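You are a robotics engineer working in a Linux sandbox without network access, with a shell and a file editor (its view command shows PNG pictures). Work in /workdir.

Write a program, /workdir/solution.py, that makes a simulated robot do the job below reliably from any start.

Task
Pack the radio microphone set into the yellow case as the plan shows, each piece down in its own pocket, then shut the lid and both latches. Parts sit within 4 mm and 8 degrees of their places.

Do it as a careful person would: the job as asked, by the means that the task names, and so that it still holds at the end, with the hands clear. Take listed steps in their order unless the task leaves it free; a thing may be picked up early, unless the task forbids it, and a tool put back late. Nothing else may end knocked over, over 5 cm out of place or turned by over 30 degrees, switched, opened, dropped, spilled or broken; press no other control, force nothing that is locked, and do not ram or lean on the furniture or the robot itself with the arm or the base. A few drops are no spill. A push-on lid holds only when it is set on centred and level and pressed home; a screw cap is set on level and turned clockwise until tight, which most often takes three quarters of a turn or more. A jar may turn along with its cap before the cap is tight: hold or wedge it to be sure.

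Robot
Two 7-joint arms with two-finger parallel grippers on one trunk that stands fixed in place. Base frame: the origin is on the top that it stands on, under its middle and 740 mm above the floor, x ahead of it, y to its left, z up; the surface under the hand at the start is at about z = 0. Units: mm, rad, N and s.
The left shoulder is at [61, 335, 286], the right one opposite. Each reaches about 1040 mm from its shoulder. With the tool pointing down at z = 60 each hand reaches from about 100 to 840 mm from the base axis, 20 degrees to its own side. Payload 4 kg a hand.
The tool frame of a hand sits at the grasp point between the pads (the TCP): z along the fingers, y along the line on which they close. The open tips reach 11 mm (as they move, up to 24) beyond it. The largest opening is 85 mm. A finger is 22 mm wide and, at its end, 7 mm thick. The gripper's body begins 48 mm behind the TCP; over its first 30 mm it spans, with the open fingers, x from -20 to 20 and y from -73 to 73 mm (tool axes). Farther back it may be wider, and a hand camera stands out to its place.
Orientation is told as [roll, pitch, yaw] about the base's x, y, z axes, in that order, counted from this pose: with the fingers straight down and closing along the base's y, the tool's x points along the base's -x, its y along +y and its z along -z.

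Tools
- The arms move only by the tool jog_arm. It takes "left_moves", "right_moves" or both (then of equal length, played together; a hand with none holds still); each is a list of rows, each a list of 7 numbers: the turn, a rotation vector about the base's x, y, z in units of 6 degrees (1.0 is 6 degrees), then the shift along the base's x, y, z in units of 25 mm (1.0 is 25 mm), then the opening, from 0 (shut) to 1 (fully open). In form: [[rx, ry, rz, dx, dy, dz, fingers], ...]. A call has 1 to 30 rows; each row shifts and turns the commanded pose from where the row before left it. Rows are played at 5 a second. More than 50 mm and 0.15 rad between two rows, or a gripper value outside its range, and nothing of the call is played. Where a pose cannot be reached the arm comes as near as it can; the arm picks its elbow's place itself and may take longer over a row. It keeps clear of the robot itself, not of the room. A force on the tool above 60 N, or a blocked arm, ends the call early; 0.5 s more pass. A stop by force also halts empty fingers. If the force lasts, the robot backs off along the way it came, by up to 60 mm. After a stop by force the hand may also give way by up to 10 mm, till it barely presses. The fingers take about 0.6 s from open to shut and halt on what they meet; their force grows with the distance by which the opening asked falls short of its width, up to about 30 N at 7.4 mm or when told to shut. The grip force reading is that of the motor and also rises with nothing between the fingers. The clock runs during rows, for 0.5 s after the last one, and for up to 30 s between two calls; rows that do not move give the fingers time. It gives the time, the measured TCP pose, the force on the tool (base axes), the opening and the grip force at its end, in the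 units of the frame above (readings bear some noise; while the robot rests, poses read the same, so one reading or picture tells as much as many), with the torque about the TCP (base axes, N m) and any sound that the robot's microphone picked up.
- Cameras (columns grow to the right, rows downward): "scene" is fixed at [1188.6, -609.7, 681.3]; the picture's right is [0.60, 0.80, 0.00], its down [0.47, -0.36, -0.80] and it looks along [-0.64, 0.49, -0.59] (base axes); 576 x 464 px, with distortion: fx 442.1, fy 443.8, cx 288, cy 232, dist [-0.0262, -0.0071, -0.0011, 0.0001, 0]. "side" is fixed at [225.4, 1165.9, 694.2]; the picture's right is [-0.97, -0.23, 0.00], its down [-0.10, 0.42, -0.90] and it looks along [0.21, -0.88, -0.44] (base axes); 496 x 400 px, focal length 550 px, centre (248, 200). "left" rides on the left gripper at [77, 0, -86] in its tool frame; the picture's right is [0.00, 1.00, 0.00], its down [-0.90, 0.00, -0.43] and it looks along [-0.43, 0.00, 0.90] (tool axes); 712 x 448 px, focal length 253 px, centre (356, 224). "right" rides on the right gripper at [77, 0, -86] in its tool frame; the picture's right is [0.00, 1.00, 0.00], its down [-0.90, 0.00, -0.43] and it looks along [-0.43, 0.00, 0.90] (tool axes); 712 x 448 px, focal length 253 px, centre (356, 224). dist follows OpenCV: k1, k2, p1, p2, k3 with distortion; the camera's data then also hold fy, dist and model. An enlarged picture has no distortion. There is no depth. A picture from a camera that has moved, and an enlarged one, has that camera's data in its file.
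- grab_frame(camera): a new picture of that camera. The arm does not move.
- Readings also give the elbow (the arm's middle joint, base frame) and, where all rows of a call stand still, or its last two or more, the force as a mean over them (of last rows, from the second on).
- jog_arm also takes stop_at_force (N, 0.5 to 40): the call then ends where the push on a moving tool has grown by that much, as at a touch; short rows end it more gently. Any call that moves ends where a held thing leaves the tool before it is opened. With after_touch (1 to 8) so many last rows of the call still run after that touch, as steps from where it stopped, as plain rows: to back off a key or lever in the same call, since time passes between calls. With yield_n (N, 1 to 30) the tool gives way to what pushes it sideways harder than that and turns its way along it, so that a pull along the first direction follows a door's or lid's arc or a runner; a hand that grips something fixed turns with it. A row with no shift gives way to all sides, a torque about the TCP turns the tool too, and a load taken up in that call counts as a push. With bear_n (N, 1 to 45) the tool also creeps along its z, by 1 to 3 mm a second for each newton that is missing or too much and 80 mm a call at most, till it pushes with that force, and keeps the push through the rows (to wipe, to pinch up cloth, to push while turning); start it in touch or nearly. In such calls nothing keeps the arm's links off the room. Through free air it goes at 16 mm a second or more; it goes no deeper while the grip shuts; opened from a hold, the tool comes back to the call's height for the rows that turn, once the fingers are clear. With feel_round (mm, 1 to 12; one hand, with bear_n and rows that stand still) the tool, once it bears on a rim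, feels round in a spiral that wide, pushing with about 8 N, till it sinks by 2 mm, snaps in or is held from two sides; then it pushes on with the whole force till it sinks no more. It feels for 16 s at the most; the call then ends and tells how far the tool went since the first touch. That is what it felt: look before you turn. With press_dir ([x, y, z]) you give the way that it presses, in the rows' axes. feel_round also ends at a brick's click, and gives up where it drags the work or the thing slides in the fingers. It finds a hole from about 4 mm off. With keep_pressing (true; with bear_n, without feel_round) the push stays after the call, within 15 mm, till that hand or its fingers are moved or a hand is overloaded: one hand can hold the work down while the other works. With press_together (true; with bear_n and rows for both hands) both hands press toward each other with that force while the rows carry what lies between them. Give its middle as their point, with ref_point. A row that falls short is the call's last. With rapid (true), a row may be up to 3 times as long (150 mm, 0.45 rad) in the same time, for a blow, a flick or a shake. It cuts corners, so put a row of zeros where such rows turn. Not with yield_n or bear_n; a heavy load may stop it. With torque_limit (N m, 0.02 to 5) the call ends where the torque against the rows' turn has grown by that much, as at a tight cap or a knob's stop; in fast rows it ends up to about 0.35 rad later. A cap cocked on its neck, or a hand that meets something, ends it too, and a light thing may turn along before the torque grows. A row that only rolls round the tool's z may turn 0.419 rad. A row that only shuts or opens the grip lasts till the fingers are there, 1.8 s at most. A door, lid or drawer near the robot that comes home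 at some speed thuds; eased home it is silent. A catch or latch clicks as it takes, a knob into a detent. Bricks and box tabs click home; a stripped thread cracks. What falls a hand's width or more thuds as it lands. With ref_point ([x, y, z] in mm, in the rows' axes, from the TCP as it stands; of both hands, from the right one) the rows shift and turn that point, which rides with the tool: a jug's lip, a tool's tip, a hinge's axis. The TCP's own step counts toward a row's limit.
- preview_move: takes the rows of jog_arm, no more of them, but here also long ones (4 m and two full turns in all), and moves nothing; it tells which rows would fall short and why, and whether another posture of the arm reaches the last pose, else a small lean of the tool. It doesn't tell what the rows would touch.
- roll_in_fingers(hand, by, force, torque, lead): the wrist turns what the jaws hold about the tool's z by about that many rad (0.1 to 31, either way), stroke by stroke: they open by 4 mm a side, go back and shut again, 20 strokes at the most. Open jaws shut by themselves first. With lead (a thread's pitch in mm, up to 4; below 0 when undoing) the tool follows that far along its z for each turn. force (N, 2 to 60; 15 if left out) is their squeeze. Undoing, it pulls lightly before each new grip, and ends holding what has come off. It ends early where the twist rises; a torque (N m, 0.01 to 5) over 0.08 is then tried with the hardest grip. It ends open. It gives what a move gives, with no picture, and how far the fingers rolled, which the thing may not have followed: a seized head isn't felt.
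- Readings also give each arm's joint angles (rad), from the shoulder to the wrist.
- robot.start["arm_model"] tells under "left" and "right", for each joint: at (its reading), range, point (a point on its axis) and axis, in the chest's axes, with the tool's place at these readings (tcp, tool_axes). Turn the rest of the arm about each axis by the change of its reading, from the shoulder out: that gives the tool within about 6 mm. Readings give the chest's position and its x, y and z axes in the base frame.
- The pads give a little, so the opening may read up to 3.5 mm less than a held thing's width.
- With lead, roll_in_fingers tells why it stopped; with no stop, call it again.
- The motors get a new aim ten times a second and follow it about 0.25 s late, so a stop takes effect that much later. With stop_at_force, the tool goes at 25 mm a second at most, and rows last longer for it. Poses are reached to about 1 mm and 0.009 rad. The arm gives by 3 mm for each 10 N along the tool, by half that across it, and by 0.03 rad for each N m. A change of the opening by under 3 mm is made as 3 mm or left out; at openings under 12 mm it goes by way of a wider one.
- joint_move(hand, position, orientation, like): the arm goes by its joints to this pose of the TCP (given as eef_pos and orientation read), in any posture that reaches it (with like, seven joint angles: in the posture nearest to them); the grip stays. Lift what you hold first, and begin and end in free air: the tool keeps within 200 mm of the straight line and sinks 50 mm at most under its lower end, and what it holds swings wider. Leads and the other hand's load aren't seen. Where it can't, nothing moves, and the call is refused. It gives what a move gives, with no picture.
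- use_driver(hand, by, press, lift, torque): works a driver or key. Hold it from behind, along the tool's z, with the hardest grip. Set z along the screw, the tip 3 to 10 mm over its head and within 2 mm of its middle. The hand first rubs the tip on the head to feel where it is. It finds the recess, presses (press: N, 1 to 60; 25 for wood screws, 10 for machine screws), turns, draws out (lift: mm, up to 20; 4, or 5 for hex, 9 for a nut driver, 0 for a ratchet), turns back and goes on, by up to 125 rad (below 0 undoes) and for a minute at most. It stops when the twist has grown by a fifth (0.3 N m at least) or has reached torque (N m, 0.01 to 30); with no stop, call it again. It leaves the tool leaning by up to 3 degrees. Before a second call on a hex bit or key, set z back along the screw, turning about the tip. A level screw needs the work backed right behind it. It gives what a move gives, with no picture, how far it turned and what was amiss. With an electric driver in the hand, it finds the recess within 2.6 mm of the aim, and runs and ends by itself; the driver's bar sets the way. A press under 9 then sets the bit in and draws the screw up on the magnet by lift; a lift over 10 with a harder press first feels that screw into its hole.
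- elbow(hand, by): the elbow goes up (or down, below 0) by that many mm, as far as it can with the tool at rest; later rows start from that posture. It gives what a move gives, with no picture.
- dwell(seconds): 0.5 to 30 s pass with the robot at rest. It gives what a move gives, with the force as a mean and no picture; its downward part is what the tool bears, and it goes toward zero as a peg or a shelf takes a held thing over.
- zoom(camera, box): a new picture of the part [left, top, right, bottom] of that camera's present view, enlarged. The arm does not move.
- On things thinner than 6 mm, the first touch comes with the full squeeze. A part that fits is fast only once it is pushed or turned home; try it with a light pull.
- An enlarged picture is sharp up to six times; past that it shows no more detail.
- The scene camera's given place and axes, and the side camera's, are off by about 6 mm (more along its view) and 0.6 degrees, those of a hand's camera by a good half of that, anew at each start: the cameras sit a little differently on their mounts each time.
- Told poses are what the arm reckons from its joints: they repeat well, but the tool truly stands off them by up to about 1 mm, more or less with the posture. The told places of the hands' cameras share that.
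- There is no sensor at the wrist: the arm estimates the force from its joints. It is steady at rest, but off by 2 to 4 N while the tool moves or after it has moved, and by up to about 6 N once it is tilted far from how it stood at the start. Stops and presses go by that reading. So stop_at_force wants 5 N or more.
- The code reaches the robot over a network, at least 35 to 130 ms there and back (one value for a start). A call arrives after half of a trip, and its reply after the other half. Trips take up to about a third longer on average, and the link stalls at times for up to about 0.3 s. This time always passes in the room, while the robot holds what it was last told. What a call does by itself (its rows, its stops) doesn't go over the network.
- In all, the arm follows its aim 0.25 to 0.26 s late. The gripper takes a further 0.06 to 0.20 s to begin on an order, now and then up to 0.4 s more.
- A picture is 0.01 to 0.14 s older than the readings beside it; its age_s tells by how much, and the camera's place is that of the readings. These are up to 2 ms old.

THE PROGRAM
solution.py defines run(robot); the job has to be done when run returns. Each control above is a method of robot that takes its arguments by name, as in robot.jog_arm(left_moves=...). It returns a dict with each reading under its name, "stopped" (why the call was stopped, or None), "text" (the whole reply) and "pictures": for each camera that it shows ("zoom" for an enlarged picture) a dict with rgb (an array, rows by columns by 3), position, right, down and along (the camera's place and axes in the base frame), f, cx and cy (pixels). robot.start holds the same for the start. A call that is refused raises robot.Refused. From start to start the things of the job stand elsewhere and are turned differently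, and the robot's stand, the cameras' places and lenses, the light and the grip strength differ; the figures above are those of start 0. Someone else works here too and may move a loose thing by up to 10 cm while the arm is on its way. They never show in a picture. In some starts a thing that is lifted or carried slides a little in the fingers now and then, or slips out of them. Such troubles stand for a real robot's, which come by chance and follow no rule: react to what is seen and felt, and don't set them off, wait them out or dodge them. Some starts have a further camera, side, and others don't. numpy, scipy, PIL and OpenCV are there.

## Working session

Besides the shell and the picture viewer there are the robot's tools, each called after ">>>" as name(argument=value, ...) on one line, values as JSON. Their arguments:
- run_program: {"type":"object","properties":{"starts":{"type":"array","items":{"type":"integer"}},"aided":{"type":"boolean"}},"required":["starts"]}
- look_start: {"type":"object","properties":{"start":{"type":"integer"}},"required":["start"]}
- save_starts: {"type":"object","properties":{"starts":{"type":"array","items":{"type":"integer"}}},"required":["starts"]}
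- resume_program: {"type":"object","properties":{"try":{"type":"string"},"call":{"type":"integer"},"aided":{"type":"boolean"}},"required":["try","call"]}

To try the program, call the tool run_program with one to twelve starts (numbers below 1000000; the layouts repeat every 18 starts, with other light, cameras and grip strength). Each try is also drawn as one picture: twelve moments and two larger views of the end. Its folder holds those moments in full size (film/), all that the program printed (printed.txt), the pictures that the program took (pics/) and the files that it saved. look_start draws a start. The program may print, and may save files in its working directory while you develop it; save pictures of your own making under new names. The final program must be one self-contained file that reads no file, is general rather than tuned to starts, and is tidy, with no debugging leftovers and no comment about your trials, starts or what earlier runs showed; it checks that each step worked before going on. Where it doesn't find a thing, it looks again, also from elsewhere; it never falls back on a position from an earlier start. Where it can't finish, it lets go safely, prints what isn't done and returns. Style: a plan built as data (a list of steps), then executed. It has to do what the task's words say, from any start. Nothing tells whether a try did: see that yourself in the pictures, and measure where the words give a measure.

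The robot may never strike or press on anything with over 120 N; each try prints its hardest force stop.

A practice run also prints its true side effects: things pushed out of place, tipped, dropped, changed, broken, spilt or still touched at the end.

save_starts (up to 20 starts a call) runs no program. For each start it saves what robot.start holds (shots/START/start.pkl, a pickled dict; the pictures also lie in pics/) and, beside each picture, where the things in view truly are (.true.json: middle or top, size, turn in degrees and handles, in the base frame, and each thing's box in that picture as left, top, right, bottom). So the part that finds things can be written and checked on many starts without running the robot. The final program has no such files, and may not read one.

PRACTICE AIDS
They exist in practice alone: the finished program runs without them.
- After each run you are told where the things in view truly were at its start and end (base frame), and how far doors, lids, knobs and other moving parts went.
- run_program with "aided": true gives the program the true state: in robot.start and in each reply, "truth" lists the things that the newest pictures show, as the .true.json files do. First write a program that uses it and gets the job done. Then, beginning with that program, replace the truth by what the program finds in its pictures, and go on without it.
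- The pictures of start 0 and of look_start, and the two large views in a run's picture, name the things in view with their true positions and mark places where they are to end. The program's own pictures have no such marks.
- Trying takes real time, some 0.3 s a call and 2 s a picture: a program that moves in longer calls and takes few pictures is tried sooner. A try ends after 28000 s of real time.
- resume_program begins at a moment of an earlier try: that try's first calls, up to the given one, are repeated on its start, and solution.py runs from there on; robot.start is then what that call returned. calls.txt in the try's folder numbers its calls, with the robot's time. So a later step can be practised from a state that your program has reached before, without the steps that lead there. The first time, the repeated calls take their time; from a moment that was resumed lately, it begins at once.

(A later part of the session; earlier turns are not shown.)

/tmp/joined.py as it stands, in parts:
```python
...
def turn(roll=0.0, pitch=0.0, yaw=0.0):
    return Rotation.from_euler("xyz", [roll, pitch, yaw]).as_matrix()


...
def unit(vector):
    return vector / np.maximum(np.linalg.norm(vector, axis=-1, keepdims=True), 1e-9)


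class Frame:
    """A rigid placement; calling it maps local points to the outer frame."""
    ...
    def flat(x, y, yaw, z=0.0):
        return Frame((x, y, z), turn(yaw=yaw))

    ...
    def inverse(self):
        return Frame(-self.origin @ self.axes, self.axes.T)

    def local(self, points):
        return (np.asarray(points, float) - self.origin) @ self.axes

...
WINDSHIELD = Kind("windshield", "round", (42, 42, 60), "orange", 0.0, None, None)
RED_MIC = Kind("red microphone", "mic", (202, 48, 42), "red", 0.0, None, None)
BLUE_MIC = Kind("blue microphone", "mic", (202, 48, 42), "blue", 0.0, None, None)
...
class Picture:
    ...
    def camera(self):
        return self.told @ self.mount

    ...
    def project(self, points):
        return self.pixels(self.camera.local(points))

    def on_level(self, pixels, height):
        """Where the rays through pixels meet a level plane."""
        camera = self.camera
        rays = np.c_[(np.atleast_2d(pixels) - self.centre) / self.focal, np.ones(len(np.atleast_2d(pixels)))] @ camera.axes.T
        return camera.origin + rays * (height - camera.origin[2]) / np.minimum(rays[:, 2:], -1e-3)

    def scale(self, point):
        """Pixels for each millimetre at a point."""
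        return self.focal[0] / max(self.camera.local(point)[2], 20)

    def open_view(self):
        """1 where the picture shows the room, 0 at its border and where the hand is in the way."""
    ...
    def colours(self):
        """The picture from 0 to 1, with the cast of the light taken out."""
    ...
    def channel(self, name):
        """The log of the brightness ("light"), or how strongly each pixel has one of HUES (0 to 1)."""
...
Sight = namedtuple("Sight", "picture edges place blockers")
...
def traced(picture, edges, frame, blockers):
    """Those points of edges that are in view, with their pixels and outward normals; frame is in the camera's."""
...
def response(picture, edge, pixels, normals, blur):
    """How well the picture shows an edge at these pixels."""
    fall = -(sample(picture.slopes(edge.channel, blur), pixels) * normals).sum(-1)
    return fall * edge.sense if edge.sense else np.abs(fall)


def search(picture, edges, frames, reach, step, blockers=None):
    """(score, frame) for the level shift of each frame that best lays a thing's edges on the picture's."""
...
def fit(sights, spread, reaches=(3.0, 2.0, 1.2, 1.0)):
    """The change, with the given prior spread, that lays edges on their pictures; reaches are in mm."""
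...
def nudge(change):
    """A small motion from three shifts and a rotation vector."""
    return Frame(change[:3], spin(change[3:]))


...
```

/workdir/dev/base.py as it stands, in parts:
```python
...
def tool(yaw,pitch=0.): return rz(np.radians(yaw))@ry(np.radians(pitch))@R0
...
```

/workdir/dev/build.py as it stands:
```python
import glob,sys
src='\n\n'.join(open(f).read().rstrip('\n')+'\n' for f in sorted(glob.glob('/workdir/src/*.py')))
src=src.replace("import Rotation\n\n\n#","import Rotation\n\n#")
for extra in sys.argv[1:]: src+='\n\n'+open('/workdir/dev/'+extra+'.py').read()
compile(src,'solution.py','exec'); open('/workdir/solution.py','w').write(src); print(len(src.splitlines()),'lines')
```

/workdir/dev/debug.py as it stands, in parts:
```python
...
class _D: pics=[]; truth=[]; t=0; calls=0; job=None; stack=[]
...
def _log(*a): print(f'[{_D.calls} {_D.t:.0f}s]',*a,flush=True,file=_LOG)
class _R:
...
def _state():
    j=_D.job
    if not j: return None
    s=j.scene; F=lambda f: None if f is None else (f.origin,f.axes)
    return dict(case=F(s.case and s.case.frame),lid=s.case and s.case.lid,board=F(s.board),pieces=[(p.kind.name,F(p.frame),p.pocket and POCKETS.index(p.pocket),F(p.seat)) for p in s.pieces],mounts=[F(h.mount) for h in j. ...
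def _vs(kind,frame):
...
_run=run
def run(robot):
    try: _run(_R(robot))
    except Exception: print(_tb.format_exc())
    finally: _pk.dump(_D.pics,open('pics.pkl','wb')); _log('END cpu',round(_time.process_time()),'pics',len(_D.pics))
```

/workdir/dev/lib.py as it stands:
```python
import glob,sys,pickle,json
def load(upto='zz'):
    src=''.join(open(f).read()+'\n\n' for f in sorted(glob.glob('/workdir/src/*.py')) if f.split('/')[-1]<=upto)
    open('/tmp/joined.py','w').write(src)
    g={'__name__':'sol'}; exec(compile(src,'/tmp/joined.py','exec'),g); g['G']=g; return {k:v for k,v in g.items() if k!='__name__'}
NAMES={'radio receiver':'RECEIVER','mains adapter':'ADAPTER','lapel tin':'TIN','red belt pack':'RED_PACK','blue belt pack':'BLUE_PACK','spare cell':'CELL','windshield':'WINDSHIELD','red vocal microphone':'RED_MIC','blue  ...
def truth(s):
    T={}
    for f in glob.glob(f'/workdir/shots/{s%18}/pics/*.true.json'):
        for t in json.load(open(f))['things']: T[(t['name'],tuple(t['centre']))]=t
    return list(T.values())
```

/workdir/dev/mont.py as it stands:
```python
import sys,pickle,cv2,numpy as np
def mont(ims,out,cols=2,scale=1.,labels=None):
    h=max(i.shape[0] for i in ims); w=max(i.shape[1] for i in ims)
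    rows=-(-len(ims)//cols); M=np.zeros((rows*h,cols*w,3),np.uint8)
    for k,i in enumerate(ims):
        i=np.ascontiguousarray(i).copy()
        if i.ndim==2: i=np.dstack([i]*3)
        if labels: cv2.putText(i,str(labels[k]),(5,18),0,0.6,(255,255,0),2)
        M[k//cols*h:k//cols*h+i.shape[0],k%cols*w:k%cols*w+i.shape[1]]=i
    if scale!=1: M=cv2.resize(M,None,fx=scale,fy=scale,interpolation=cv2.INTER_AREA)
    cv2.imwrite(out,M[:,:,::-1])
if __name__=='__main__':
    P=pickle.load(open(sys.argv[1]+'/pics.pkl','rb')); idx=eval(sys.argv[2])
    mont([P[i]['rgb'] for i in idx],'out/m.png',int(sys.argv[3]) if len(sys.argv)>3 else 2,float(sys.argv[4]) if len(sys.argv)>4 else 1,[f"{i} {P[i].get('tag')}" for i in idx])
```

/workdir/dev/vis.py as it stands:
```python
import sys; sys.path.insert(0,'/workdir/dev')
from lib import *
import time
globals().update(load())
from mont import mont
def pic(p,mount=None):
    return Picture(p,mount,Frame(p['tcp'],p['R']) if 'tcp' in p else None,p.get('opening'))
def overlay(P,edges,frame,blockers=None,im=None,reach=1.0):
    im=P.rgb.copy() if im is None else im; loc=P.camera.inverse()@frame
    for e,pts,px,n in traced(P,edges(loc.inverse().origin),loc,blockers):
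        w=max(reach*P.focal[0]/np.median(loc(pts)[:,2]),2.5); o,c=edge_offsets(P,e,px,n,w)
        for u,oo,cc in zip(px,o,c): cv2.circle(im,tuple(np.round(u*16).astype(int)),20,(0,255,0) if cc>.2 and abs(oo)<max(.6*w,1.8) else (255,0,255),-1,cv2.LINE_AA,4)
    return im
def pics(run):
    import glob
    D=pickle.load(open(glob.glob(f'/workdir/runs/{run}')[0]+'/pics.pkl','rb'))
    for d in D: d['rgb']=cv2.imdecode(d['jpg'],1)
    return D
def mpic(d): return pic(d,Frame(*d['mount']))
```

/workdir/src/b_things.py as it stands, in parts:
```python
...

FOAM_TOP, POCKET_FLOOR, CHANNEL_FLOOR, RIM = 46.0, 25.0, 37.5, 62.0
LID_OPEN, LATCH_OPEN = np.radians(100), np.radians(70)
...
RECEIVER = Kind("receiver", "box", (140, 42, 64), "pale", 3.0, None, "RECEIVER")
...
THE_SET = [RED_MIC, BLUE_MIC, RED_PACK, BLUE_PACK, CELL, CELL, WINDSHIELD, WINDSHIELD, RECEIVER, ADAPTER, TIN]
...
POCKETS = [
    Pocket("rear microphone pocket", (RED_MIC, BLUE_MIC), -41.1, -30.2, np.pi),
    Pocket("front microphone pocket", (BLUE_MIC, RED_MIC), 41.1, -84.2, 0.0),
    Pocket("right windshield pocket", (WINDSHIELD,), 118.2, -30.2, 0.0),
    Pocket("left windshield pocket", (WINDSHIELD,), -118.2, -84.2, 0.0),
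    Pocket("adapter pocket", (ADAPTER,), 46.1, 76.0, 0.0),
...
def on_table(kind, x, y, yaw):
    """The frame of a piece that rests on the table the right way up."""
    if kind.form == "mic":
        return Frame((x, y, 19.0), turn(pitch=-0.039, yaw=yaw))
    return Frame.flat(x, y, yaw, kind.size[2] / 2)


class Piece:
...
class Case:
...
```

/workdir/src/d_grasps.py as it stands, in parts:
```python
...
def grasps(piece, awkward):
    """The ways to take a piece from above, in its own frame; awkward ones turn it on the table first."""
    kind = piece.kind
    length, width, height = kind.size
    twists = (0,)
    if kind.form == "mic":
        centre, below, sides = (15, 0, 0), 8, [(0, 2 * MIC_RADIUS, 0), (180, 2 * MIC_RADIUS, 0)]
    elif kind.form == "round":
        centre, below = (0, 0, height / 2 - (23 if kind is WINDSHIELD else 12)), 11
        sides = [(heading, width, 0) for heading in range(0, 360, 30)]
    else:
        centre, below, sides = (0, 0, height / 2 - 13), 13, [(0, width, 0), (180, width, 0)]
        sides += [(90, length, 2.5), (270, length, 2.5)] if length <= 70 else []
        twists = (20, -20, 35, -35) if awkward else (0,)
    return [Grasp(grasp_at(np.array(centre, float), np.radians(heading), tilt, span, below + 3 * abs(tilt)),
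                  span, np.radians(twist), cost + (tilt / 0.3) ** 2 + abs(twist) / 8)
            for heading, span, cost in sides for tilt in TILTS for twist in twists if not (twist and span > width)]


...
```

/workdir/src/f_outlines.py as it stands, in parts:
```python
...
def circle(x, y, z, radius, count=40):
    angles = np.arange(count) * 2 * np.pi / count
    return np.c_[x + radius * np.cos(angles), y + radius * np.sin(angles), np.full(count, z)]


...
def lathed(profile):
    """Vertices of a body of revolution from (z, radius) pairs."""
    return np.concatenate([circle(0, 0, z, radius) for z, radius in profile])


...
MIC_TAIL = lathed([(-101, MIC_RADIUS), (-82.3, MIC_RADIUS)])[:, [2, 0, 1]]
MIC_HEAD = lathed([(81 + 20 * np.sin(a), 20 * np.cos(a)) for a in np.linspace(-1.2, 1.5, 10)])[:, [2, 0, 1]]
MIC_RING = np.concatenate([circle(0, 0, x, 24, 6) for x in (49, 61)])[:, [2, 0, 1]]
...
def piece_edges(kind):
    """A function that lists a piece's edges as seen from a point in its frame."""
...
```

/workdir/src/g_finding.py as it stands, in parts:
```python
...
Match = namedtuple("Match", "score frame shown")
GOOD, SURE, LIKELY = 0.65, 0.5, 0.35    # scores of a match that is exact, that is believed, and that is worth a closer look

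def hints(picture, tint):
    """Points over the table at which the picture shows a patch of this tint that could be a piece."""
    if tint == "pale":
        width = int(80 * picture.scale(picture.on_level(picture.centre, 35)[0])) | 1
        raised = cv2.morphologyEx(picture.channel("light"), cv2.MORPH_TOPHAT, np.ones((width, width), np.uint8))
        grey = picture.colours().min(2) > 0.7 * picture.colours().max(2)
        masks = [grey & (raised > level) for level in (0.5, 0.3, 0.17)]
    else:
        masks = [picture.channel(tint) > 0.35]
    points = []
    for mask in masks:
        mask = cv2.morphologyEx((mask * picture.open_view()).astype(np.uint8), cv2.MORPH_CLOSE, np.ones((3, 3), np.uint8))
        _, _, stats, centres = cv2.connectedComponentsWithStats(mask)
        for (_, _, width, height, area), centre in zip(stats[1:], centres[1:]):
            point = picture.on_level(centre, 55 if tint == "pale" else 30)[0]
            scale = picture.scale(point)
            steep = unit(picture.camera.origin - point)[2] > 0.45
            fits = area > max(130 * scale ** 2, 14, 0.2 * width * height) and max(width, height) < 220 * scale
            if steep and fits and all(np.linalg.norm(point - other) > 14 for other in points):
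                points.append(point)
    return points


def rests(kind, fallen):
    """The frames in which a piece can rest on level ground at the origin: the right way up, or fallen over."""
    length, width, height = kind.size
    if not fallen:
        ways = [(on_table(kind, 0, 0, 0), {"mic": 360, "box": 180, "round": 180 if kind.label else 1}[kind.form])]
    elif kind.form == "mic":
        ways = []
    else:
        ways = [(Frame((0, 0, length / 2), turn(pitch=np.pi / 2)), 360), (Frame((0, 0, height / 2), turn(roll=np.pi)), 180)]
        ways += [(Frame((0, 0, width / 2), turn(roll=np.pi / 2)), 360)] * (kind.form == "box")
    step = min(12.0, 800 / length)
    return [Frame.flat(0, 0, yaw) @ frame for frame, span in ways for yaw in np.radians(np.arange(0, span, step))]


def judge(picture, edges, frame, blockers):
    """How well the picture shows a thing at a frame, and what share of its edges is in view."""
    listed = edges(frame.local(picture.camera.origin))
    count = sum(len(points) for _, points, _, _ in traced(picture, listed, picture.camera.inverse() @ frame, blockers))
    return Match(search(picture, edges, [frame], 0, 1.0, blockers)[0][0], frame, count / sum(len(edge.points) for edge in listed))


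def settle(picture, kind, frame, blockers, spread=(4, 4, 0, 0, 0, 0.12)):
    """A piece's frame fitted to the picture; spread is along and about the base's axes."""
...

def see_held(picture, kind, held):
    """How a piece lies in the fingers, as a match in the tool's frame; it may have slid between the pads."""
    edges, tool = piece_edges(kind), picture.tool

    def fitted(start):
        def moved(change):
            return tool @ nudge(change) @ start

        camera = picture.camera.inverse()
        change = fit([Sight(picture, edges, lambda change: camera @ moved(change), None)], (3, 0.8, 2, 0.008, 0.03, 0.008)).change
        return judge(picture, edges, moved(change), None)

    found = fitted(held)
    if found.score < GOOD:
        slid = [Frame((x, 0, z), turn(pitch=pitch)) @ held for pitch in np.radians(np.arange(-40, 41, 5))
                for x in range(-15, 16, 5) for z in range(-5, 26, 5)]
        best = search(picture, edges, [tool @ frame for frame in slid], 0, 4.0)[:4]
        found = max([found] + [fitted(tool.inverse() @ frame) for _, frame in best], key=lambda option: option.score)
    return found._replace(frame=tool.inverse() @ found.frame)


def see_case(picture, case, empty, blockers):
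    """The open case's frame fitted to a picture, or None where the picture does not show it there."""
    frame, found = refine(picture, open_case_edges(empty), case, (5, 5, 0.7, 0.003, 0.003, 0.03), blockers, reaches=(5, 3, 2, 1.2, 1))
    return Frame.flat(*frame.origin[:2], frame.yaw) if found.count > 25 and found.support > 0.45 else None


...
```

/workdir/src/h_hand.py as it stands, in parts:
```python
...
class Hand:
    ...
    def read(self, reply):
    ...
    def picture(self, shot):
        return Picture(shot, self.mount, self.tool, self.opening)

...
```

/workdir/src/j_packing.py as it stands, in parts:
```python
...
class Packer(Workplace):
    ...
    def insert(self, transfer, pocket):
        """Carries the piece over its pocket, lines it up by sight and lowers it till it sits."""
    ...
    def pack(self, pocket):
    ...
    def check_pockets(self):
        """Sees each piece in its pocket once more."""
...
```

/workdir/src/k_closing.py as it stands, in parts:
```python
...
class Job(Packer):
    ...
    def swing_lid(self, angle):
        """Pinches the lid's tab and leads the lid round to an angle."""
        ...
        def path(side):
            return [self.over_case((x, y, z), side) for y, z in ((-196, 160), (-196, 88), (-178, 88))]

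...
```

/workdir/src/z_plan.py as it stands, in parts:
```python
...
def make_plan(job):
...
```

```bash
cd /workdir; cut -c1-200 runs/011_start4/log.txt | sed -n '10,200p'
```

```text
[30 82s] calibrate support 0.82 3688 
[30 82s] calibrate_cameras case [391.1 -94. ] 134.28 err [ 0.1 -0. ] 0.3[([4.0, -0.6, -3.9], [0.06, 0.16, 0.32]), ([1.8, 4.4, -5.3], [-0.18, 0.18, -0.19])] 
[33 96s] visit right [ 555. -518.  370.] [ -9. 252.] share 0.95 
[34 96s] read_plan [ 444. -584.    0.] 137.0 [([442.0, -584.0, 133.0], 137.0)]True 
[35 100s] visit right [ 618. -100.  319.] [ 17. 240.] share 0.17 
[37 100s] match   #11 red microphone 0.84 [ 763. -184.   19.] err [ 2.3 -0.6  0. ] -0.1 tilt 2 
[38 100s] match   #12 red belt pack 0.91 [237.  81.  33.] err [ 3.2 -1.8 -0. ] -1.0 tilt 0 
[38 100s] read_label   [0.57 0.16] 
[39 100s] match   #13 blue microphone 0.86 [326. 232.  19.] err [ 2.8 -1.5 -0. ] -0.3 tilt 2 
[40 100s] match   #14 spare cell 0.89 [637. -84.  29.] err [ 1.3 -1.1 -0. ] 179.6 tilt 0 
[40 100s] read_label   [0.38 0.92] 
[41 100s] match   #15 windshield 0.88 [178. 163.  30.] err [ 2.4 -1.  -0. ] 48.9 tilt 0 
[42 100s] match   #16 windshield 0.49 [ 504. -359.   30.] err [ 1.3 -0.6 -0. ] 3.2 tilt 0 
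[43 100s] match   #17 mains adapter 0.49 [361. 244.  28.] err [401.1  86.7  -0. ] -79.1 tilt 0 
[43 100s] read_label   [ 0.08 -0.03] 
[44 100s] match   #18 receiver 0.39 [352. 248.  32.] err [-291.5  586.    -0. ] 9.0 tilt 0 
[44 100s] read_label   [-0.07 -0.27] 
[45 100s] match   #19 lapel tin 0.32 [318. 246.  26.] err [172.5 255.3  -0. ] 4.3 tilt 0 
[45 100s] read_label   [-0.22  0.05] 
[46 100s] match   #20 mains adapter 0.45 [458. 146.  28.] err [498.3 -10.5  -0. ] -78.8 tilt 0 
[46 100s] read_label   [ 0.11 -0.12] 
[47 100s] match   #21 receiver 0.42 [442. 157.  32.] err [-200.7  494.6   -0. ] 10.1 tilt 0 
[47 100s] read_label   [ 0.08 -0.08] 
[48 100s] match   #22 mains adapter 0.37 [636. -32.  28.] err [ 676.4 -188.7    0. ] -79.1 tilt 0 
[48 100s] read_label   [0.21 0.01] 
[49 100s] match   #23 receiver 0.40 [645. -46.  32.] err [  2.2 292.1   0. ] 9.0 tilt 0 
[49 100s] read_label   [ 0.27 -0.06] 
[50 100s] match   #24 mains adapter 0.42 [ 729. -125.   28.] err [ 768.6 -282.1    0. ] -81.1 tilt 0 
[50 100s] read_label   [ 0.08 -0.07] 
[51 100s] match   #25 receiver 0.37 [ 700. -102.   32.] err [ 56.6 236.5   0. ] 9.9 tilt 0 
[51 100s] read_label   [-0.08 -0.14] 
[52 100s] match   #26 mains adapter 0.48 [574. -60.  28.] err [ 614.3 -216.6   -0. ] -155.8 tilt 0 
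[52 100s] read_label   [-0.13 -0.03] 
[53 100s] match   #27 mains adapter 0.37 [ 940. -360.   28.] err [ 980.2 -516.6   -0. ] -169.1 tilt 0 
[53 100s] read_label   [-0.1   0.04] 
[54 100s] match   #28 lapel tin 0.72 [151.  -9.  26.] err [ 4.6 -0.3  0. ] -0.2 tilt 0 
[54 100s] read_label   [ 0.94 -0.19] 
[55 100s] match   #29 mains adapter 0.45 [ 471. -299.   28.] err [ 510.9 -456.4   -0. ] -80.8 tilt 0 
[55 100s] read_label   [-0.08  0.05] 
[56 100s] match   #30 receiver 0.39 [412. 187.  32.] err [-231.5  525.    -0. ] 9.9 tilt 0 
[56 100s] read_label   [ 0.09 -0.08] 
[57 100s] match   #31 mains adapter 0.37 [434. 170.  28.] err [474.4  13.4  -0. ] -78.9 tilt 0 
[57 100s] read_label   [0.14 0.03] 
[58 100s] match   #32 receiver 0.33 [503. -28.  32.] err [-139.8  309.7   -0. ] 8.2 tilt 0 
[58 100s] read_label   [0.06 0.19] 
[59 100s] match   #33 mains adapter 0.56 [ 620. -316.   28.] err [ 660.2 -473.3   -0. ] -88.2 tilt 0 
[59 100s] read_label   [-0.06  0.07] 
[60 100s] match   #34 receiver 0.38 [362. 303.  32.] err [-280.8  641.1    0. ] 8.0 tilt 0 
[60 100s] read_label   [-0.12 -0.04] 
[61 100s] match   #35 mains adapter 0.29 [366. 296.  28.] err [406.3 138.8   0. ] -79.0 tilt 0 
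[61 100s] read_label   [ 0.27 -0.17] 
[62 100s] match   #36 mains adapter 0.36 [380. 281.  28.] err [420.  123.8   0. ] -76.7 tilt 0 
[62 100s] read_label   [ 0.01 -0.09] 
[63 100s] match   #37 mains adapter 0.31 [611.  51.  28.] err [ 650.8 -105.9    0. ] -78.9 tilt 0 
[63 100s] read_label   [ 0.08 -0.11] 
[64 100s] match   #38 mains adapter 0.36 [610.  51.  28.] err [ 649.6 -105.7    0. ] -76.7 tilt 0 
[64 100s] read_label   [ 0.03 -0.12] 
[65 100s] match   #39 mains adapter 0.32 [752. -93.  28.] err [ 792.5 -249.9    0. ] -79.1 tilt 0 
[65 100s] read_label   [ 0.12 -0.17] 
[66 100s] match   #40 mains adapter 0.33 [ 969. -309.   28.] err [1009.5 -465.7    0. ] -81.4 tilt 0 
[66 100s] read_label   [ 0.12 -0.02] 
[68 141s] visit left [210. 125. 302.] [  -7. -226.] share 0.13 
[70 141s] match   #42 spare cell 0.74 [100. 134.  29.] err [-0.2 -1.4 -0. ] 1.2 tilt 0 
[70 141s] read_label   [0.91 0.39] 
[71 141s] match   #43 mains adapter 0.35 [ -48. -120.   28.] err [  -7.5 -276.6   -0. ] -99.1 tilt 0 
[71 141s] read_label   [-0.07 -0.04] 
[72 141s] match   #44 receiver 0.42 [ -78. -132.   32.] err [-721.3  205.9    0. ] 9.2 tilt 0 
[72 141s] read_label   [ 0.09 -0.  ] 
[73 141s] match   #45 mains adapter 0.66 [-40. 156.  28.] err [ 0.  -1.2 -0. ] 180.0 tilt 0 
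[73 141s] read_label   [-0.15  0.59] 
[74 141s] match   #46 receiver 0.34 [364. 189.  32.] err [-279.1  526.8   -0. ] 9.0 tilt 0 
[74 141s] read_label   [-0.03 -0.08] 
[76 160s] visit right [ 216. -431.  304.] [5. 2.] share 0.12 
[78 160s] match   #48 windshield 0.89 [ 503. -359.   30.] err [ 0.3 -0.8 -0. ] 0.1 tilt 0 
[79 160s] match   #49 receiver 0.46 [ 397. -794.   32.] err [-246.  -455.8    0. ] -4.4 tilt 0 
[79 160s] read_label   [-0.1 -0.1] 
[82 181s] visit right [ 603. -459.  280.] [ 11. 299.] share 0.12 
[84 181s] match   #51 blue belt pack 0.91 [ 736. -272.   33.] err [ 0.1 -1.7 -0. ] -0.9 tilt 0 
[84 181s] read_label   [0.91 0.13] 
[85 181s] match   #52 receiver 0.77 [ 644. -339.   32.] err [ 0.6 -0.9 -0. ] -0.2 tilt 0 
[85 181s] read_label   [0.88 0.13] 
[85 181s] survey  cpu 44.8
[85 181s] survey  
[85 181s] choose red microphone left [ 766. -186.  110.] [  -0.   37. -225.] w30.0 twist 0.0 tcost 0.0 legs 1 
[90 200s] review   #53 True [('phone', '[ 0.6 -1.1  0. ] 0.0')] 
[93 205s] feel   short 2.5 [-1.3  0.3 -2.2] F [ 1.3 -0.3  2.6] 
[94 206s] fingers   0 -> 30.0 
[97 211s] see_held   #54 red microphone 0.68 shown 0.51 moved [1.6 0.6 2.1] [-0.1  1.3  0.1] err [ 0.7 -2.5 -1.5] 0.3 tilt 0 
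[97 211s] follow_case   case [390.3 -94.8] 134.40 err [-0.7 -0.8] 0.4 
[101 215s] see_held   #55 red microphone 0.72 shown 0.51 moved [-0.  -0.1 -0.4] [-0.  -0.   0.1] err [ 1.3 -1.6 -1.1] 0.1 tilt 1 
[101 215s] follow_case   case [390.3 -94.8] 134.41 err [-0.7 -0.8] 0.4 
[103 218s] feel   short 1.8 [ 0.6 -0.5  1.6] F [0.7 1.3 6. ] 
[106 221s] follow_case   case [390.3 -94.7] 134.35 err [-0.7 -0.7] 0.4 
[106 221s] sits   #56 True red microphone 0.68 shown 1.00 [-0.   2.3  0.6] seat-err [-1.3 -4.  -1.5] 0.4 tilt 15 
[106 221s] survey  
[106 221s] choose blue microphone left [319. 240. 111.] [  -0.  -14. -228.] w30.0 twist 0.0 tcost 0.0 legs 1 
[108 225s] review   #57 True [('phone', '[-0.4 -1.1 -0. ] -0.2')] 
[110 228s] feel   short 0.2 [-0.   0.1 -0.2] F [1.6 0.3 3.8] 
[111 230s] fingers   0 -> 30.0 
[114 234s] see_held   #58 blue microphone 0.81 shown 0.56 moved [0.3 0.5 0.9] [-0.1 -0.2 -0.1] err [-0.3 -0.4 -0.9] 0.4 tilt 0 
[114 234s] follow_case   case [390.4 -94.5] 134.37 err [-0.6 -0.5] 0.4 
[117 237s] see_held   #59 blue microphone 0.79 shown 0.55 moved [0.  0.1 0. ] [-0.  -0.  -0.1] err [-0.3 -0.7 -1.2] 0.4 tilt 0 
[117 237s] follow_case   case [390.2 -94.6] 134.33 err [-0.8 -0.6] 0.3 
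[119 239s] feel   short 1.8 [0.7 0.  1.6] F [-1.1  1.9  5.1] 
[122 242s] follow_case   case [390.5 -94.5] 134.31 err [-0.5 -0.5] 0.3 
[122 242s] sits   #60 True blue microphone 0.85 shown 0.88 [-0.  -2.9  0. ] seat-err [-2.9 -2.3 -1.5] 0.3 tilt 11 
[122 242s] survey  
[122 242s] choose windshield left [178. 162. 125.] [   0.   12. -391.] w42 twist 0.0 tcost 0.0 legs 1 cpu 4.0
[125 255s] review   #61 True [('hield', '[-0.6 -0.5 -0. ] 50.3')] 
[127 258s] feel   short 0.9 [ 0.4 -0.5 -0.6] F [ 1.9 -0.5  2.8] 
[132 273s] see_held   #62 windshield 0.75 shown 0.56 moved [-1.2  1.9  2. ] [-0.3  0.4 -0. ] err [-1.2 -1.7 -2.6] 50.4 tilt 0 
[132 273s] follow_case   case [390.8 -94.1] 134.31 err [-0.2 -0.1] 0.3 
[135 275s] see_held   #63 windshield 0.75 shown 0.56 moved [-0.   0.2  0. ] [-0.   0.8 -0. ] err [-1.5 -1.4 -2.4] 50.4 tilt 1 
[135 275s] follow_case   case [390.9 -94.3] 134.35 err [-0.1 -0.3] 0.4 
[137 278s] feel   short 0.6 [-0.2  0.1 -0.6] F [0.  2.3 2.3] 
[140 280s] follow_case   case [390.6 -94.1] 134.33 err [-0.4 -0.1] 0.3 
[140 280s] sits   #64 True windshield 0.82 shown 0.64 [-1.2 -0.3  1.6] seat-err [-1.4 -1.5 -1. ] 50.3 tilt 0 
[140 280s] survey  
[140 280s] choose windshield right [ 503. -359.  123.] [-0. -0. 91.] w42 twist 0.0 tcost 0.0 legs 4 cpu 2.0
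[144 294s] review   #65 True [('hield', '[ 0.9 -0.4 -0. ] 0.3')] 
[146 298s] feel   short 1.9 [-0.2  1.4  1.4] F [2.8 1.3 1.5] 
[150 308s] see_held   #66 windshield 0.77 shown 0.69 moved [-9.5  0.1 14.8] [ 0.1 19.8 -0. ] err [ -7.5  -7.2 -13.2] 1.0 tilt 0 
[150 308s] follow_case   case [391.4 -94.5] 134.22 err [ 0.4 -0.5] 0.2 
[153 312s] see_held   #67 windshield 0.82 shown 0.68 moved [-1.2  0.4  0.2] [ 0.  -0.1 -0.1] err [-11.2 -11.   -9.2] 0.9 tilt 20 
[153 312s] follow_case   case [391.9 -94.6] 134.41 err [ 0.9 -0.6] 0.4 
[156 315s]   STOP jog_arm stopped in row 5 (right hand): the held thing left the tool; the commanded pose is now the measured one
[156 315s] feel   short 6.4 [-0.1  0.1  6.4] F [2.2 0.1 5.5] 
[158 317s] see_held   #68 windshield 0.54 shown 0.73 moved [-24.9  -0.6  -0.2] [  0.  -19.7   0.1] err [-22.4 -21.5  -8.7] 7.3 tilt 4 
[158 317s] follow_case   case [392.1 -94.4] 134.29 err [ 1.1 -0.4] 0.3 
[160 321s] feel   short 8.1 [0.3 1.4 7.9] F [ 0.5 -0.6 -0.6] 
[162 323s] see_held   #69 windshield 0.42 shown 0.79 moved [ -0.3  -0.  -16.1] [  0.1 -14.8   0. ] err [-19.9 -20.1 -16.9] 7.2 tilt 8 
[162 323s] follow_case   case [392.  -94.3] 134.32 err [ 1.  -0.3] 0.3 
[162 323s] insert SETBACK the windshield has slid too far in the fingers
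[162 323s] END cpu 62 pics 70
```

```bash
cd /workdir && cat > dev/show2.py <<'EOF'
from vis import *
D=pics(sys.argv[1]); idx=eval(sys.argv[2]); ims=[]
box=eval(sys.argv[3]) if len(sys.argv)>3 else (200,120,512,400)
for i in idx:
    im=D[i]['rgb'][box[1]:box[3],box[0]:box[2]]; k=500/im.shape[1]; ims.append(cv2.resize(im,None,fx=k,fy=k,interpolation=cv2.INTER_CUBIC))
mont(ims,'/workdir/out/m.png',3,1,[f"{i} {D[i]['tag']}" for i in idx])
EOF
python dev/show2.py 011_start4 "[54,55,56,62,64,65,66,67,68]" "(156,70,556,400)"; python - <<'EOF'
import sys; sys.path.insert(0,'/workdir/dev')
from vis import *
D=pics('011_start4')
for i in (56,60,65,66,67,68,69):
    print(i,D[i]['tcp'].round(1),D[i]['opening'],[(t['name'][:4],t['centre'],t.get('tilt'),t.get('foot_top_z')) for t in D[i]['truth'] if ('wind' in t['name'] and i>60) or ('micro' in t['name'] and i<=60)])
EOF
```

```text
56 [ 442.8 -104.2  146.8] 38.4 [('red ', [442.0, -99.0, 54.0], 15, [27.0, 80.0]), ('blue', [323.0, 233.0, 19.0], 2, [-6.0, 43.0])]
60 [414.5   2.4 146.6] 37.9 [('red ', [442.0, -99.0, 54.0], 15, [27.0, 80.0]), ('blue', [425.0, -4.0, 54.0], 11, [29.0, 79.0])]
65 [ 503.4 -357.6  123.7] 70.1 [('wind', [503.0, -358.0, 30.0], 0, [0.0, 60.0]), ('wind', [331.0, 13.0, 56.0], 0, [26.0, 86.0])]
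66 [ 533.3 -118.6  153. ] 36.5 [('wind', [534.0, -118.0, 133.0], 0, [103.0, 163.0]), ('wind', [331.0, 13.0, 56.0], 0, [26.0, 86.0])]
67 [ 548.8 -105.9  110.7] 36.5 [('wind', [545.0, -110.0, 92.0], 20, [56.0, 127.0]), ('wind', [331.0, 13.0, 56.0], 0, [26.0, 86.0])]
68 [ 549.6 -104.2  109.7] 36.5 [('wind', [540.0, -114.0, 99.0], 4, [67.0, 131.0]), ('wind', [331.0, 13.0, 56.0], 0, [26.0, 86.0])]
69 [559.9 -96.  115.2] 36.5 [('wind', [554.0, -101.0, 115.0], 8, [83.0, 148.0]), ('wind', [331.0, 13.0, 56.0], 0, [26.0, 86.0])]
```

View /workdir/out/m.png

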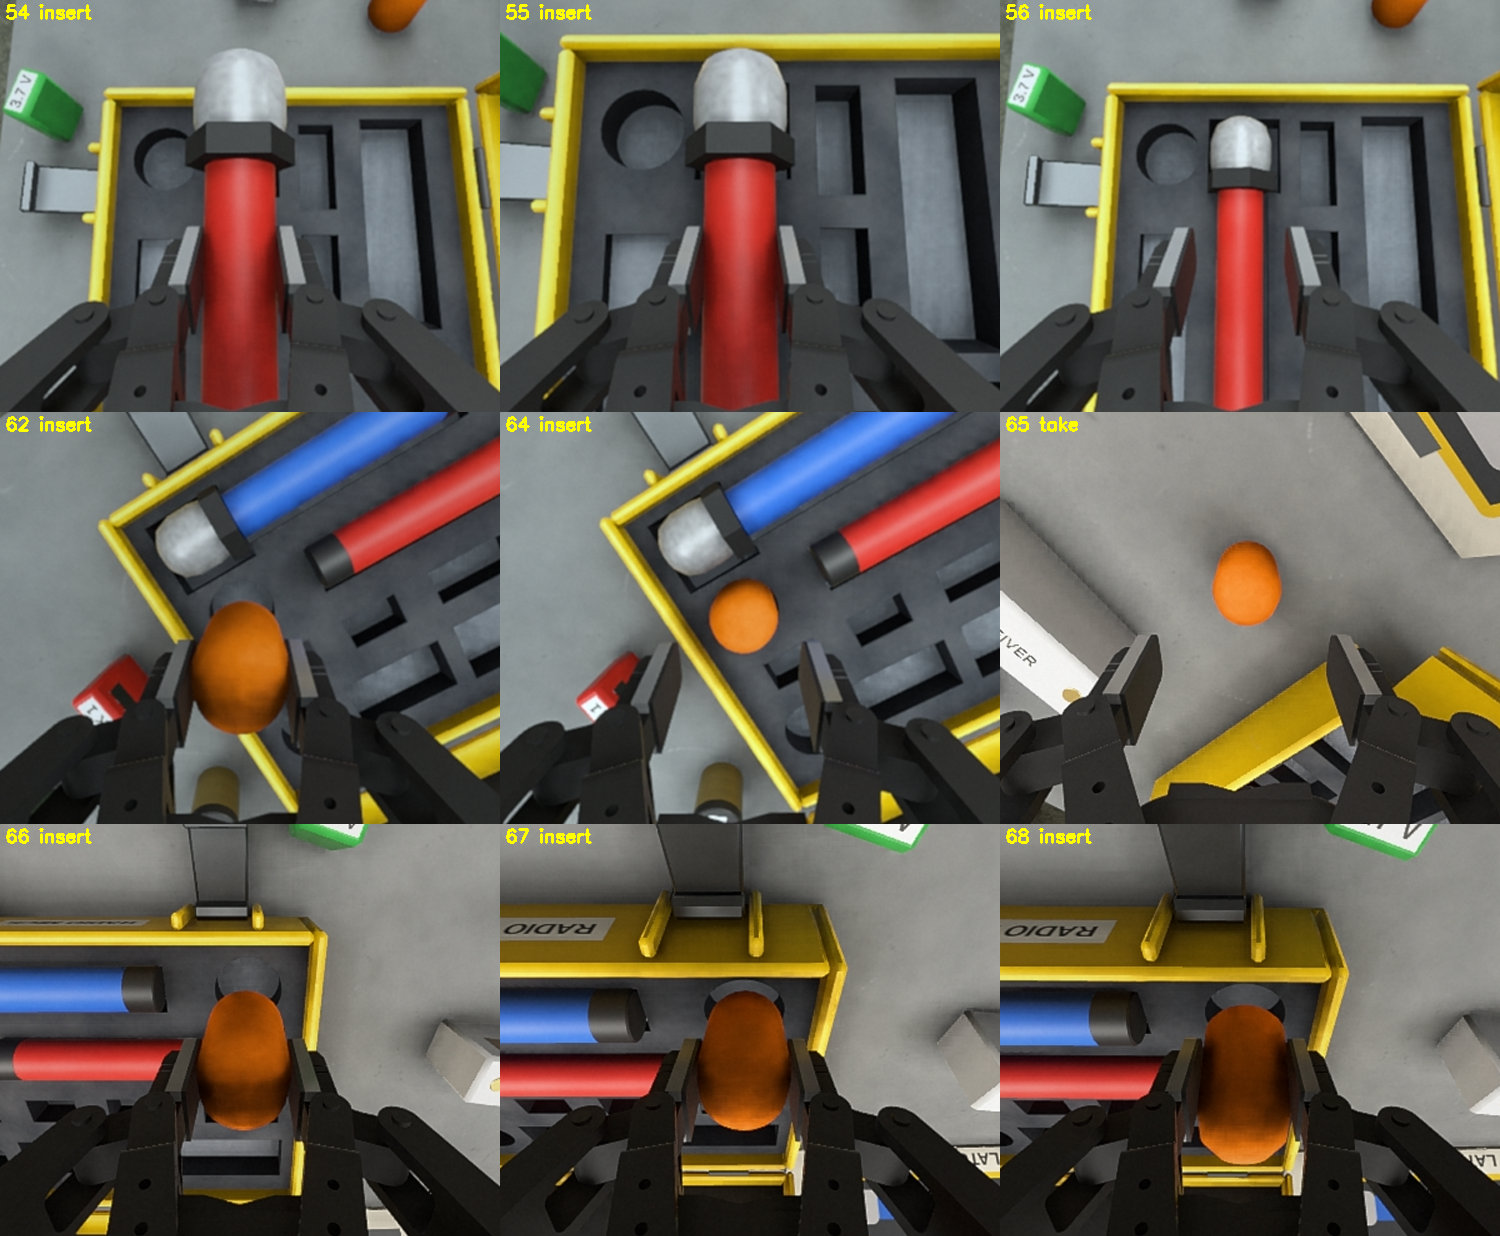

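```bash
cd /workdir && cat > dev/v7.py <<'EOF'
from vis import *
D=pics('011_start4'); ims=[]
for i in(54,58,62,66,63):
    d=D[i]; P=mpic(d); k={54:RED_MIC,58:BLUE_MIC}.get(i,WINDSHIELD); t=min([t for t in d['truth'] if G.get(NAMES.get(t['name'])) is k],key=lambda t:np.linalg.norm(d['tcp']-t['centre']))
    f=Frame.flat(*t['centre'][:2],np.radians(t['yaw']),t['centre'][2]); E=piece_edges(k)
    m=settle(P,k,f,None,(3,3,2,0,0,.01)); print(i,judge(P,E,f,None).score,m.score,m.frame.origin-f.origin,P.tool.local(m.frame.origin))
    big=cv2.resize(P.rgb,None,fx=3,fy=3,interpolation=cv2.INTER_CUBIC); loc=P.camera.inverse()@m.frame
    for e,pts,px,n in traced(P,E(loc.inverse().origin),loc,None):
        for u,r in zip(px,response(P,e,px,n,1)): cv2.circle(big,tuple(np.round((u*3+1)*16).astype(int)),24,(0,255,0) if r>.4 else (255,0,255),-1,cv2.LINE_AA,4)
    ims.append(big[3*90:3*350,3*270:3*440])
ims.append((cv2.resize(mpic(D[66]).channel('orange'),None,fx=3,fy=3)*255).astype(np.uint8)[3*90:3*350,3*270:3*440])
mont(ims,'out/m.png',3,.85)
EOF
python dev/v7.py
```

```text
54 0.25516867250357794 0.7140775337277696 [ 0.67164502 -2.57927351 -0.41521432] [-10.11380632   0.63326095  11.99441499]
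58 0.7371832720474264 0.7795017008402888 [-0.15079346 -0.41930339 -0.61247178] [15.00194724  0.463226   14.74974221]
62 0.543787502666933 0.7050709423142929 [-0.7113319  -1.86230834 -1.71595845] [-2.02522217  2.1903295  20.96099855]
66 0.6169604691651758 0.6039081310276118 [-0.67916893  0.15123556 -0.78101338] [ 0.49456196 -0.48508348 20.7830558 ]
63 0.6569321297984175 0.7168710029733695 [-0.86439231 -1.39840464 -1.39662725] [-1.81893147  2.24310977 20.83640704]
```

View /workdir/out/m.png

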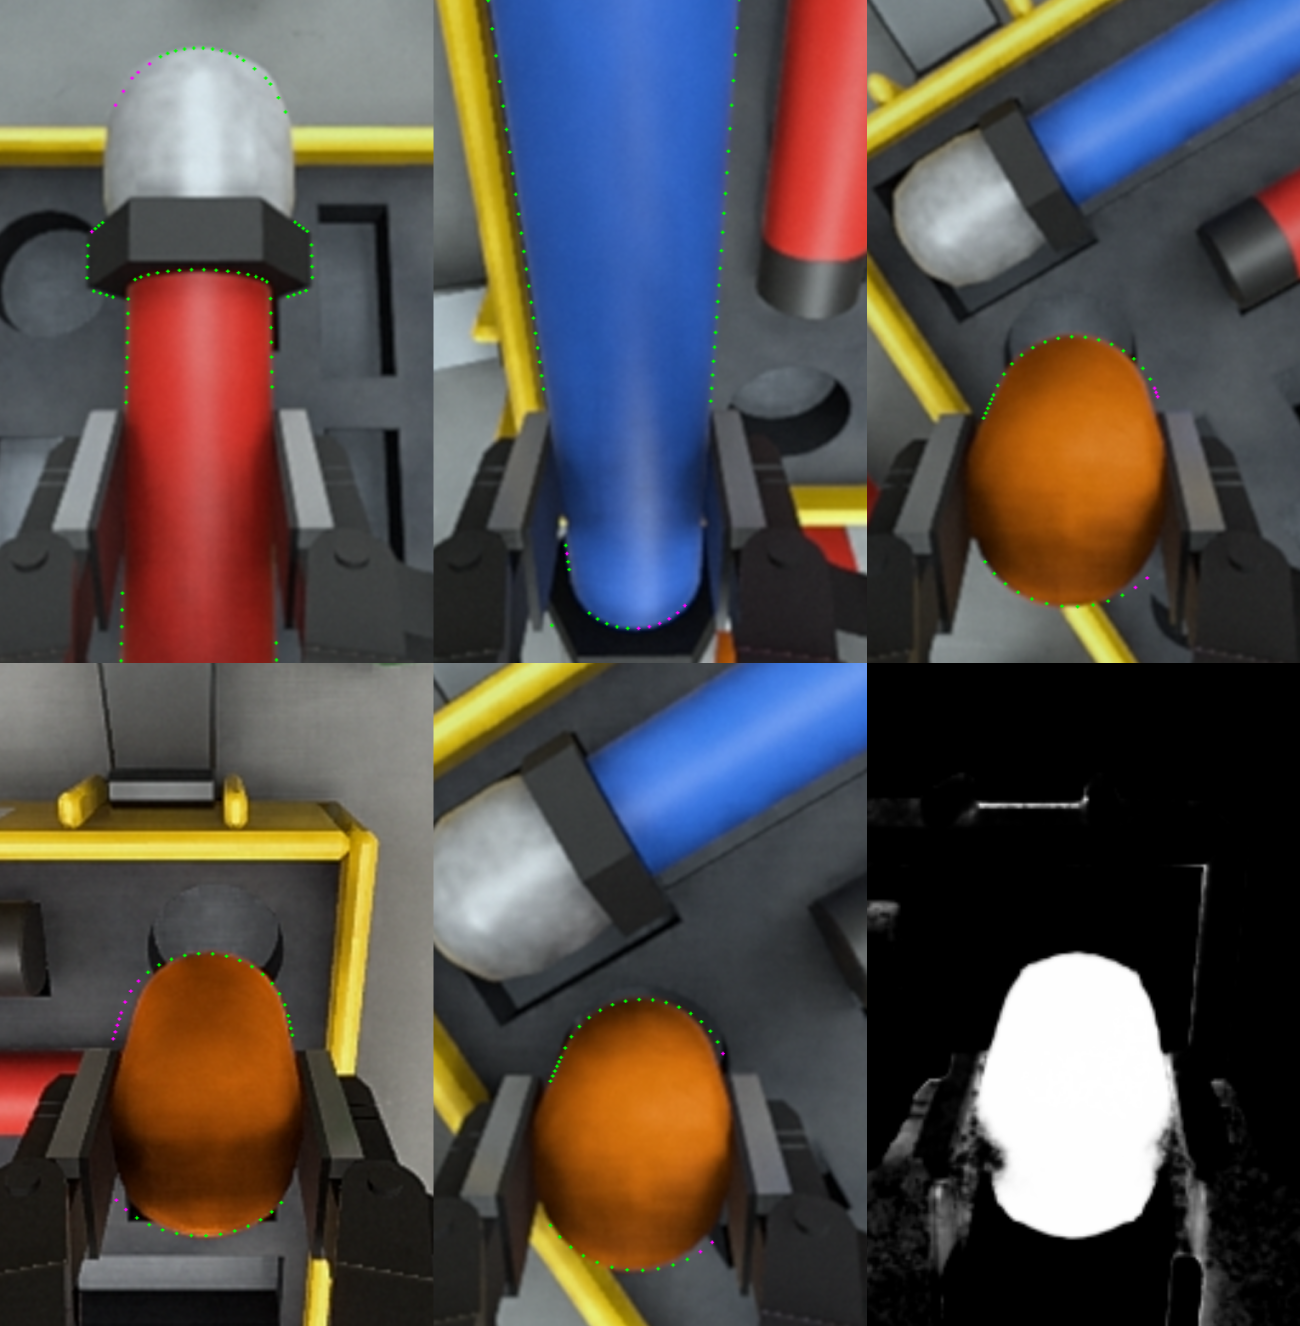

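```bash
cd /workdir && python - <<'EOF'
import sys; sys.path.insert(0,'/workdir/dev'); from sub import *
sub('src/f_outlines.py',("lathed([(81 + 20 * np.sin(a), 20 * np.cos(a)) for a in np.linspace(-1.2, 1.5, 10)])","lathed([(61, 20), (84, 20), (93.5, 17), (99.5, 10), (101, 0.5)])"))
sub('src/b_things.py',("46.0, 25.0, 37.5, 62.0","46.0, 26.0, 39.0, 62.0"))
sub('src/d_grasps.py',("(15, 0, 0), 8, [","(15, 0, 0), 6, ["),("span, below + 3 * abs(tilt))","span, below + 3 * abs(tilt) * (kind.form != \"mic\"))"))
cut('src/g_finding.py','def see_held(','def see_case(','''def see_held(picture, kind, held):
    """How a piece lies in the fingers, as a match in the tool's frame; it may have slid between the pads."""
    edges, camera = piece_edges(kind), picture.camera.inverse()
    soft = kind is WINDSHIELD
    tool = picture.tool @ Frame(axes=np.diag([1, min(picture.opening / kind.size[1], 1) if soft else 1, 1]))

    def fitted(start):
        sight = Sight(picture, edges, lambda change: camera @ tool @ nudge(change) @ start, None)
        frame = nudge(fit([sight], (3, 0.8, 2, 0.008, 0.008 if soft else 0.03, 0.008)).change) @ start
        return judge(picture, edges, tool @ frame, None)._replace(frame=frame)

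    def merit(option):
        turned = Rotation.from_matrix(option.frame.axes @ held.axes.T).magnitude()
        return option.score - 0.004 * np.linalg.norm(option.frame.origin - held.origin) - (0.6 if soft else 0.2) * turned

    found = fitted(held)
    if found.score > GOOD:
        return found
    slid = [Frame((x, 0, z), turn(pitch=pitch)) @ held for pitch in np.radians(np.arange(-40, 41, 5))
            for x in range(-15, 16, 5) for z in range(-5, 26, 5)]
    rough = [Match(search(picture, edges, [tool @ frame], 0, 4.0)[0][0], frame, 1.0) for frame in slid]
    return max([found] + [fitted(option.frame) for option in sorted(rough, key=merit)[-5:]], key=merit)


''')
cut('src/g_finding.py','def hints(','def rests(','''def hints(picture, tint):
    """Points over the table at which the picture shows a patch of this tint that could be a piece."""
    light = picture.channel("light")
    if tint == "pale":
        width = int(80 * picture.scale(picture.on_level(picture.centre, 35)[0])) | 1
        raised = cv2.morphologyEx(light, cv2.MORPH_TOPHAT, np.ones((width, width), np.uint8))
        grey = picture.colours().min(2) > 0.7 * picture.colours().max(2)
        masks = [grey & (raised > level) for level in (0.9, 0.6, 0.4, 0.27, 0.17)]
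    else:
        masks = [picture.channel(tint) > 0.35]
    points = []
    for mask in masks:
        mask = cv2.morphologyEx((mask * picture.open_view()).astype(np.uint8), cv2.MORPH_CLOSE, np.ones((3, 3), np.uint8))
        count, labels, stats, centres = cv2.connectedComponentsWithStats(mask)
        for index in range(1, count):
            point = picture.on_level(centres[index], 55 if tint == "pale" else 30)[0]
            scale, (width, height, area) = picture.scale(point), stats[index, 2:]
            if area < max(130 * scale ** 2, 14, 0.2 * width * height) or max(width, height) > 220 * scale:
                continue
            if tint == "pale":
                gap = cv2.distanceTransform((labels != index).astype(np.uint8), cv2.DIST_L2, 3)
                if np.median(light[gap == 0]) - np.percentile(light[(gap > 2) & (gap < 4 + 18 * scale)], 88) < 0.1:
                    continue
            if unit(picture.camera.origin - point)[2] > 0.45 and all(np.linalg.norm(point - other) > 14 for other in points):
                points.append(point)
    return points


''')
sub('dev/debug.py',("    try: _run(_R(robot))\n","    try:\n        if 'arm_model' in robot.start: _pk.dump(robot.start,open('start.pkl','wb'))\n        _run(_R(robot))\n"))
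open('dev/debug.py','a').write('''
def _restore(robot,run,index):
    import os
    d=_pk.load(open(f'/workdir/runs/{run}/pics.pkl','rb'))[index]; st=d['state']
    p=f'/workdir/runs/{run}/start.pkl'; robot.start=_pk.load(open(p if os.path.exists(p) else f"/workdir/shots/{run.split('start')[1]}/start.pkl",'rb')); _pk.dump(robot.start,open('start.pkl','wb'))
    j=Job(robot); _D.job=j; r=robot.dwell(seconds=.5); _D.calls=d['call']+1; s=j.scene
    s.case=Case(Frame(*st['case'])); s.case.lid=st['lid']; s.board=Frame(*st['board'])
    for n,f,pk,se in st['pieces']:
        p=Piece(next(k for k in THE_SET if k.name==n),Frame(*f)); s.pieces.append(p)
        if pk is not None: p.pocket=POCKETS[pk]; p.seat=Frame(*se)
    j.spots=[np.array(t['centre'])*(1,1,0) for t in robot.start.get('truth') or [] if t['name'] in _N] if 'spots' not in st else st['spots']
    for h,m,a in zip(j.hands,st['mounts'],st['aims']): h.mount=Frame(*m); h.aim=a; h.read(r); h.grip=h.opening if h.opening<84 else 85.
    return j
''')
sub('dev/debug.py',("aims=[h.aim for h in j.hands])","aims=[h.aim for h in j.hands],spots=list(j.spots))"),("p.pocket and POCKETS.index(p.pocket)","POCKETS.index(p.pocket) if p.pocket else None"))
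EOF
cat > dev/v8.py <<'EOF'
from vis import *
for run in sys.argv[1:]:
  D=pics(run)
  for i,d in enumerate(D):
    if d['tag'] not in('survey',): continue
    P=mpic(d); H=hints(P,'pale'); T=[t for t in d['truth'] if t['name'] in('radio receiver','mains adapter','lapel tin')]
    H=[h for h in H if np.linalg.norm(h[:2]-(400,-100))<720]
    print(run,i,len(H),[(t['name'][-5:],round(min([np.linalg.norm(h[:2]-t['centre'][:2]) for h in H]+[999])),P.project(t['centre']).round().tolist()) for t in T])
EOF
python dev/v8.py 010_start0 010_start12 011_start4
cat > dev/x1.py <<'EOF'
def run(robot):
    j=_restore(robot,'011_start4',52)
    j.scene.pieces.append(Piece(RECEIVER,on_table(RECEIVER,643,-338,np.radians(126))))
    for p in POCKETS: j.pack(p)
    j.check_pockets()
    for a in (80,60,45,100):
        h=j.swing_lid(np.radians(a)); robot.dwell(seconds=4); r=robot.grab_frame(camera='scene'); _log('lid',a,[(t.get('now')) for t in r['truth'] if 'lid' in t['name']])
    for s in make_plan(j)[-6:]: s.action(*s.arguments)
EOF
python dev/build.py x1 debug
```

```text
010_start0 10 7 [('eiver', 369, [142.0, -298.0]), ('apter', 72, [634.0, -18.0]), ('l tin', 239, [563.0, -187.0])]
010_start0 30 8 [('eiver', 192, [139.0, 421.0]), ('apter', 174, [565.0, 320.0]), ('l tin', 5, [432.0, 275.0])]
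010_start0 33 8 [('eiver', 6, [531.0, 144.0]), ('apter', 404, [538.0, 610.0]), ('l tin', 310, [617.0, 495.0])]
010_start12 10 9 [('eiver', 483, [333.0, -123.0]), ('apter', 5, [622.0, 68.0]), ('l tin', 5, [570.0, 243.0])]
010_start12 26 10 [('eiver', 251, [403.0, -148.0]), ('apter', 2, [136.0, 107.0]), ('l tin', 282, [-71.0, -23.0])]
010_start12 27 12 [('eiver', 1, [444.0, 228.0]), ('apter', 495, [560.0, 477.0]), ('l tin', 650, [447.0, 574.0])]
011_start4 10 9 [('eiver', 34, [437.0, 324.0]), ('apter', 209, [-66.0, 276.0]), ('l tin', 8, [88.0, 304.0])]
011_start4 41 12 [('eiver', 588, [5412.0, -4832.0]), ('apter', 18, [442.0, 251.0]), ('l tin', 1, [462.0, 95.0])]
011_start4 47 6 [('eiver', 72, [389.0, 382.0]), ('apter', 249, [872.0, -24.0]), ('l tin', 10, [654.0, 138.0])]
011_start4 50 14 [('eiver', 5, [423.0, 135.0]), ('apter', 743, [-96.0, -1213.0]), ('l tin', 505, [131.0, -533.0])]
2003 lines
```

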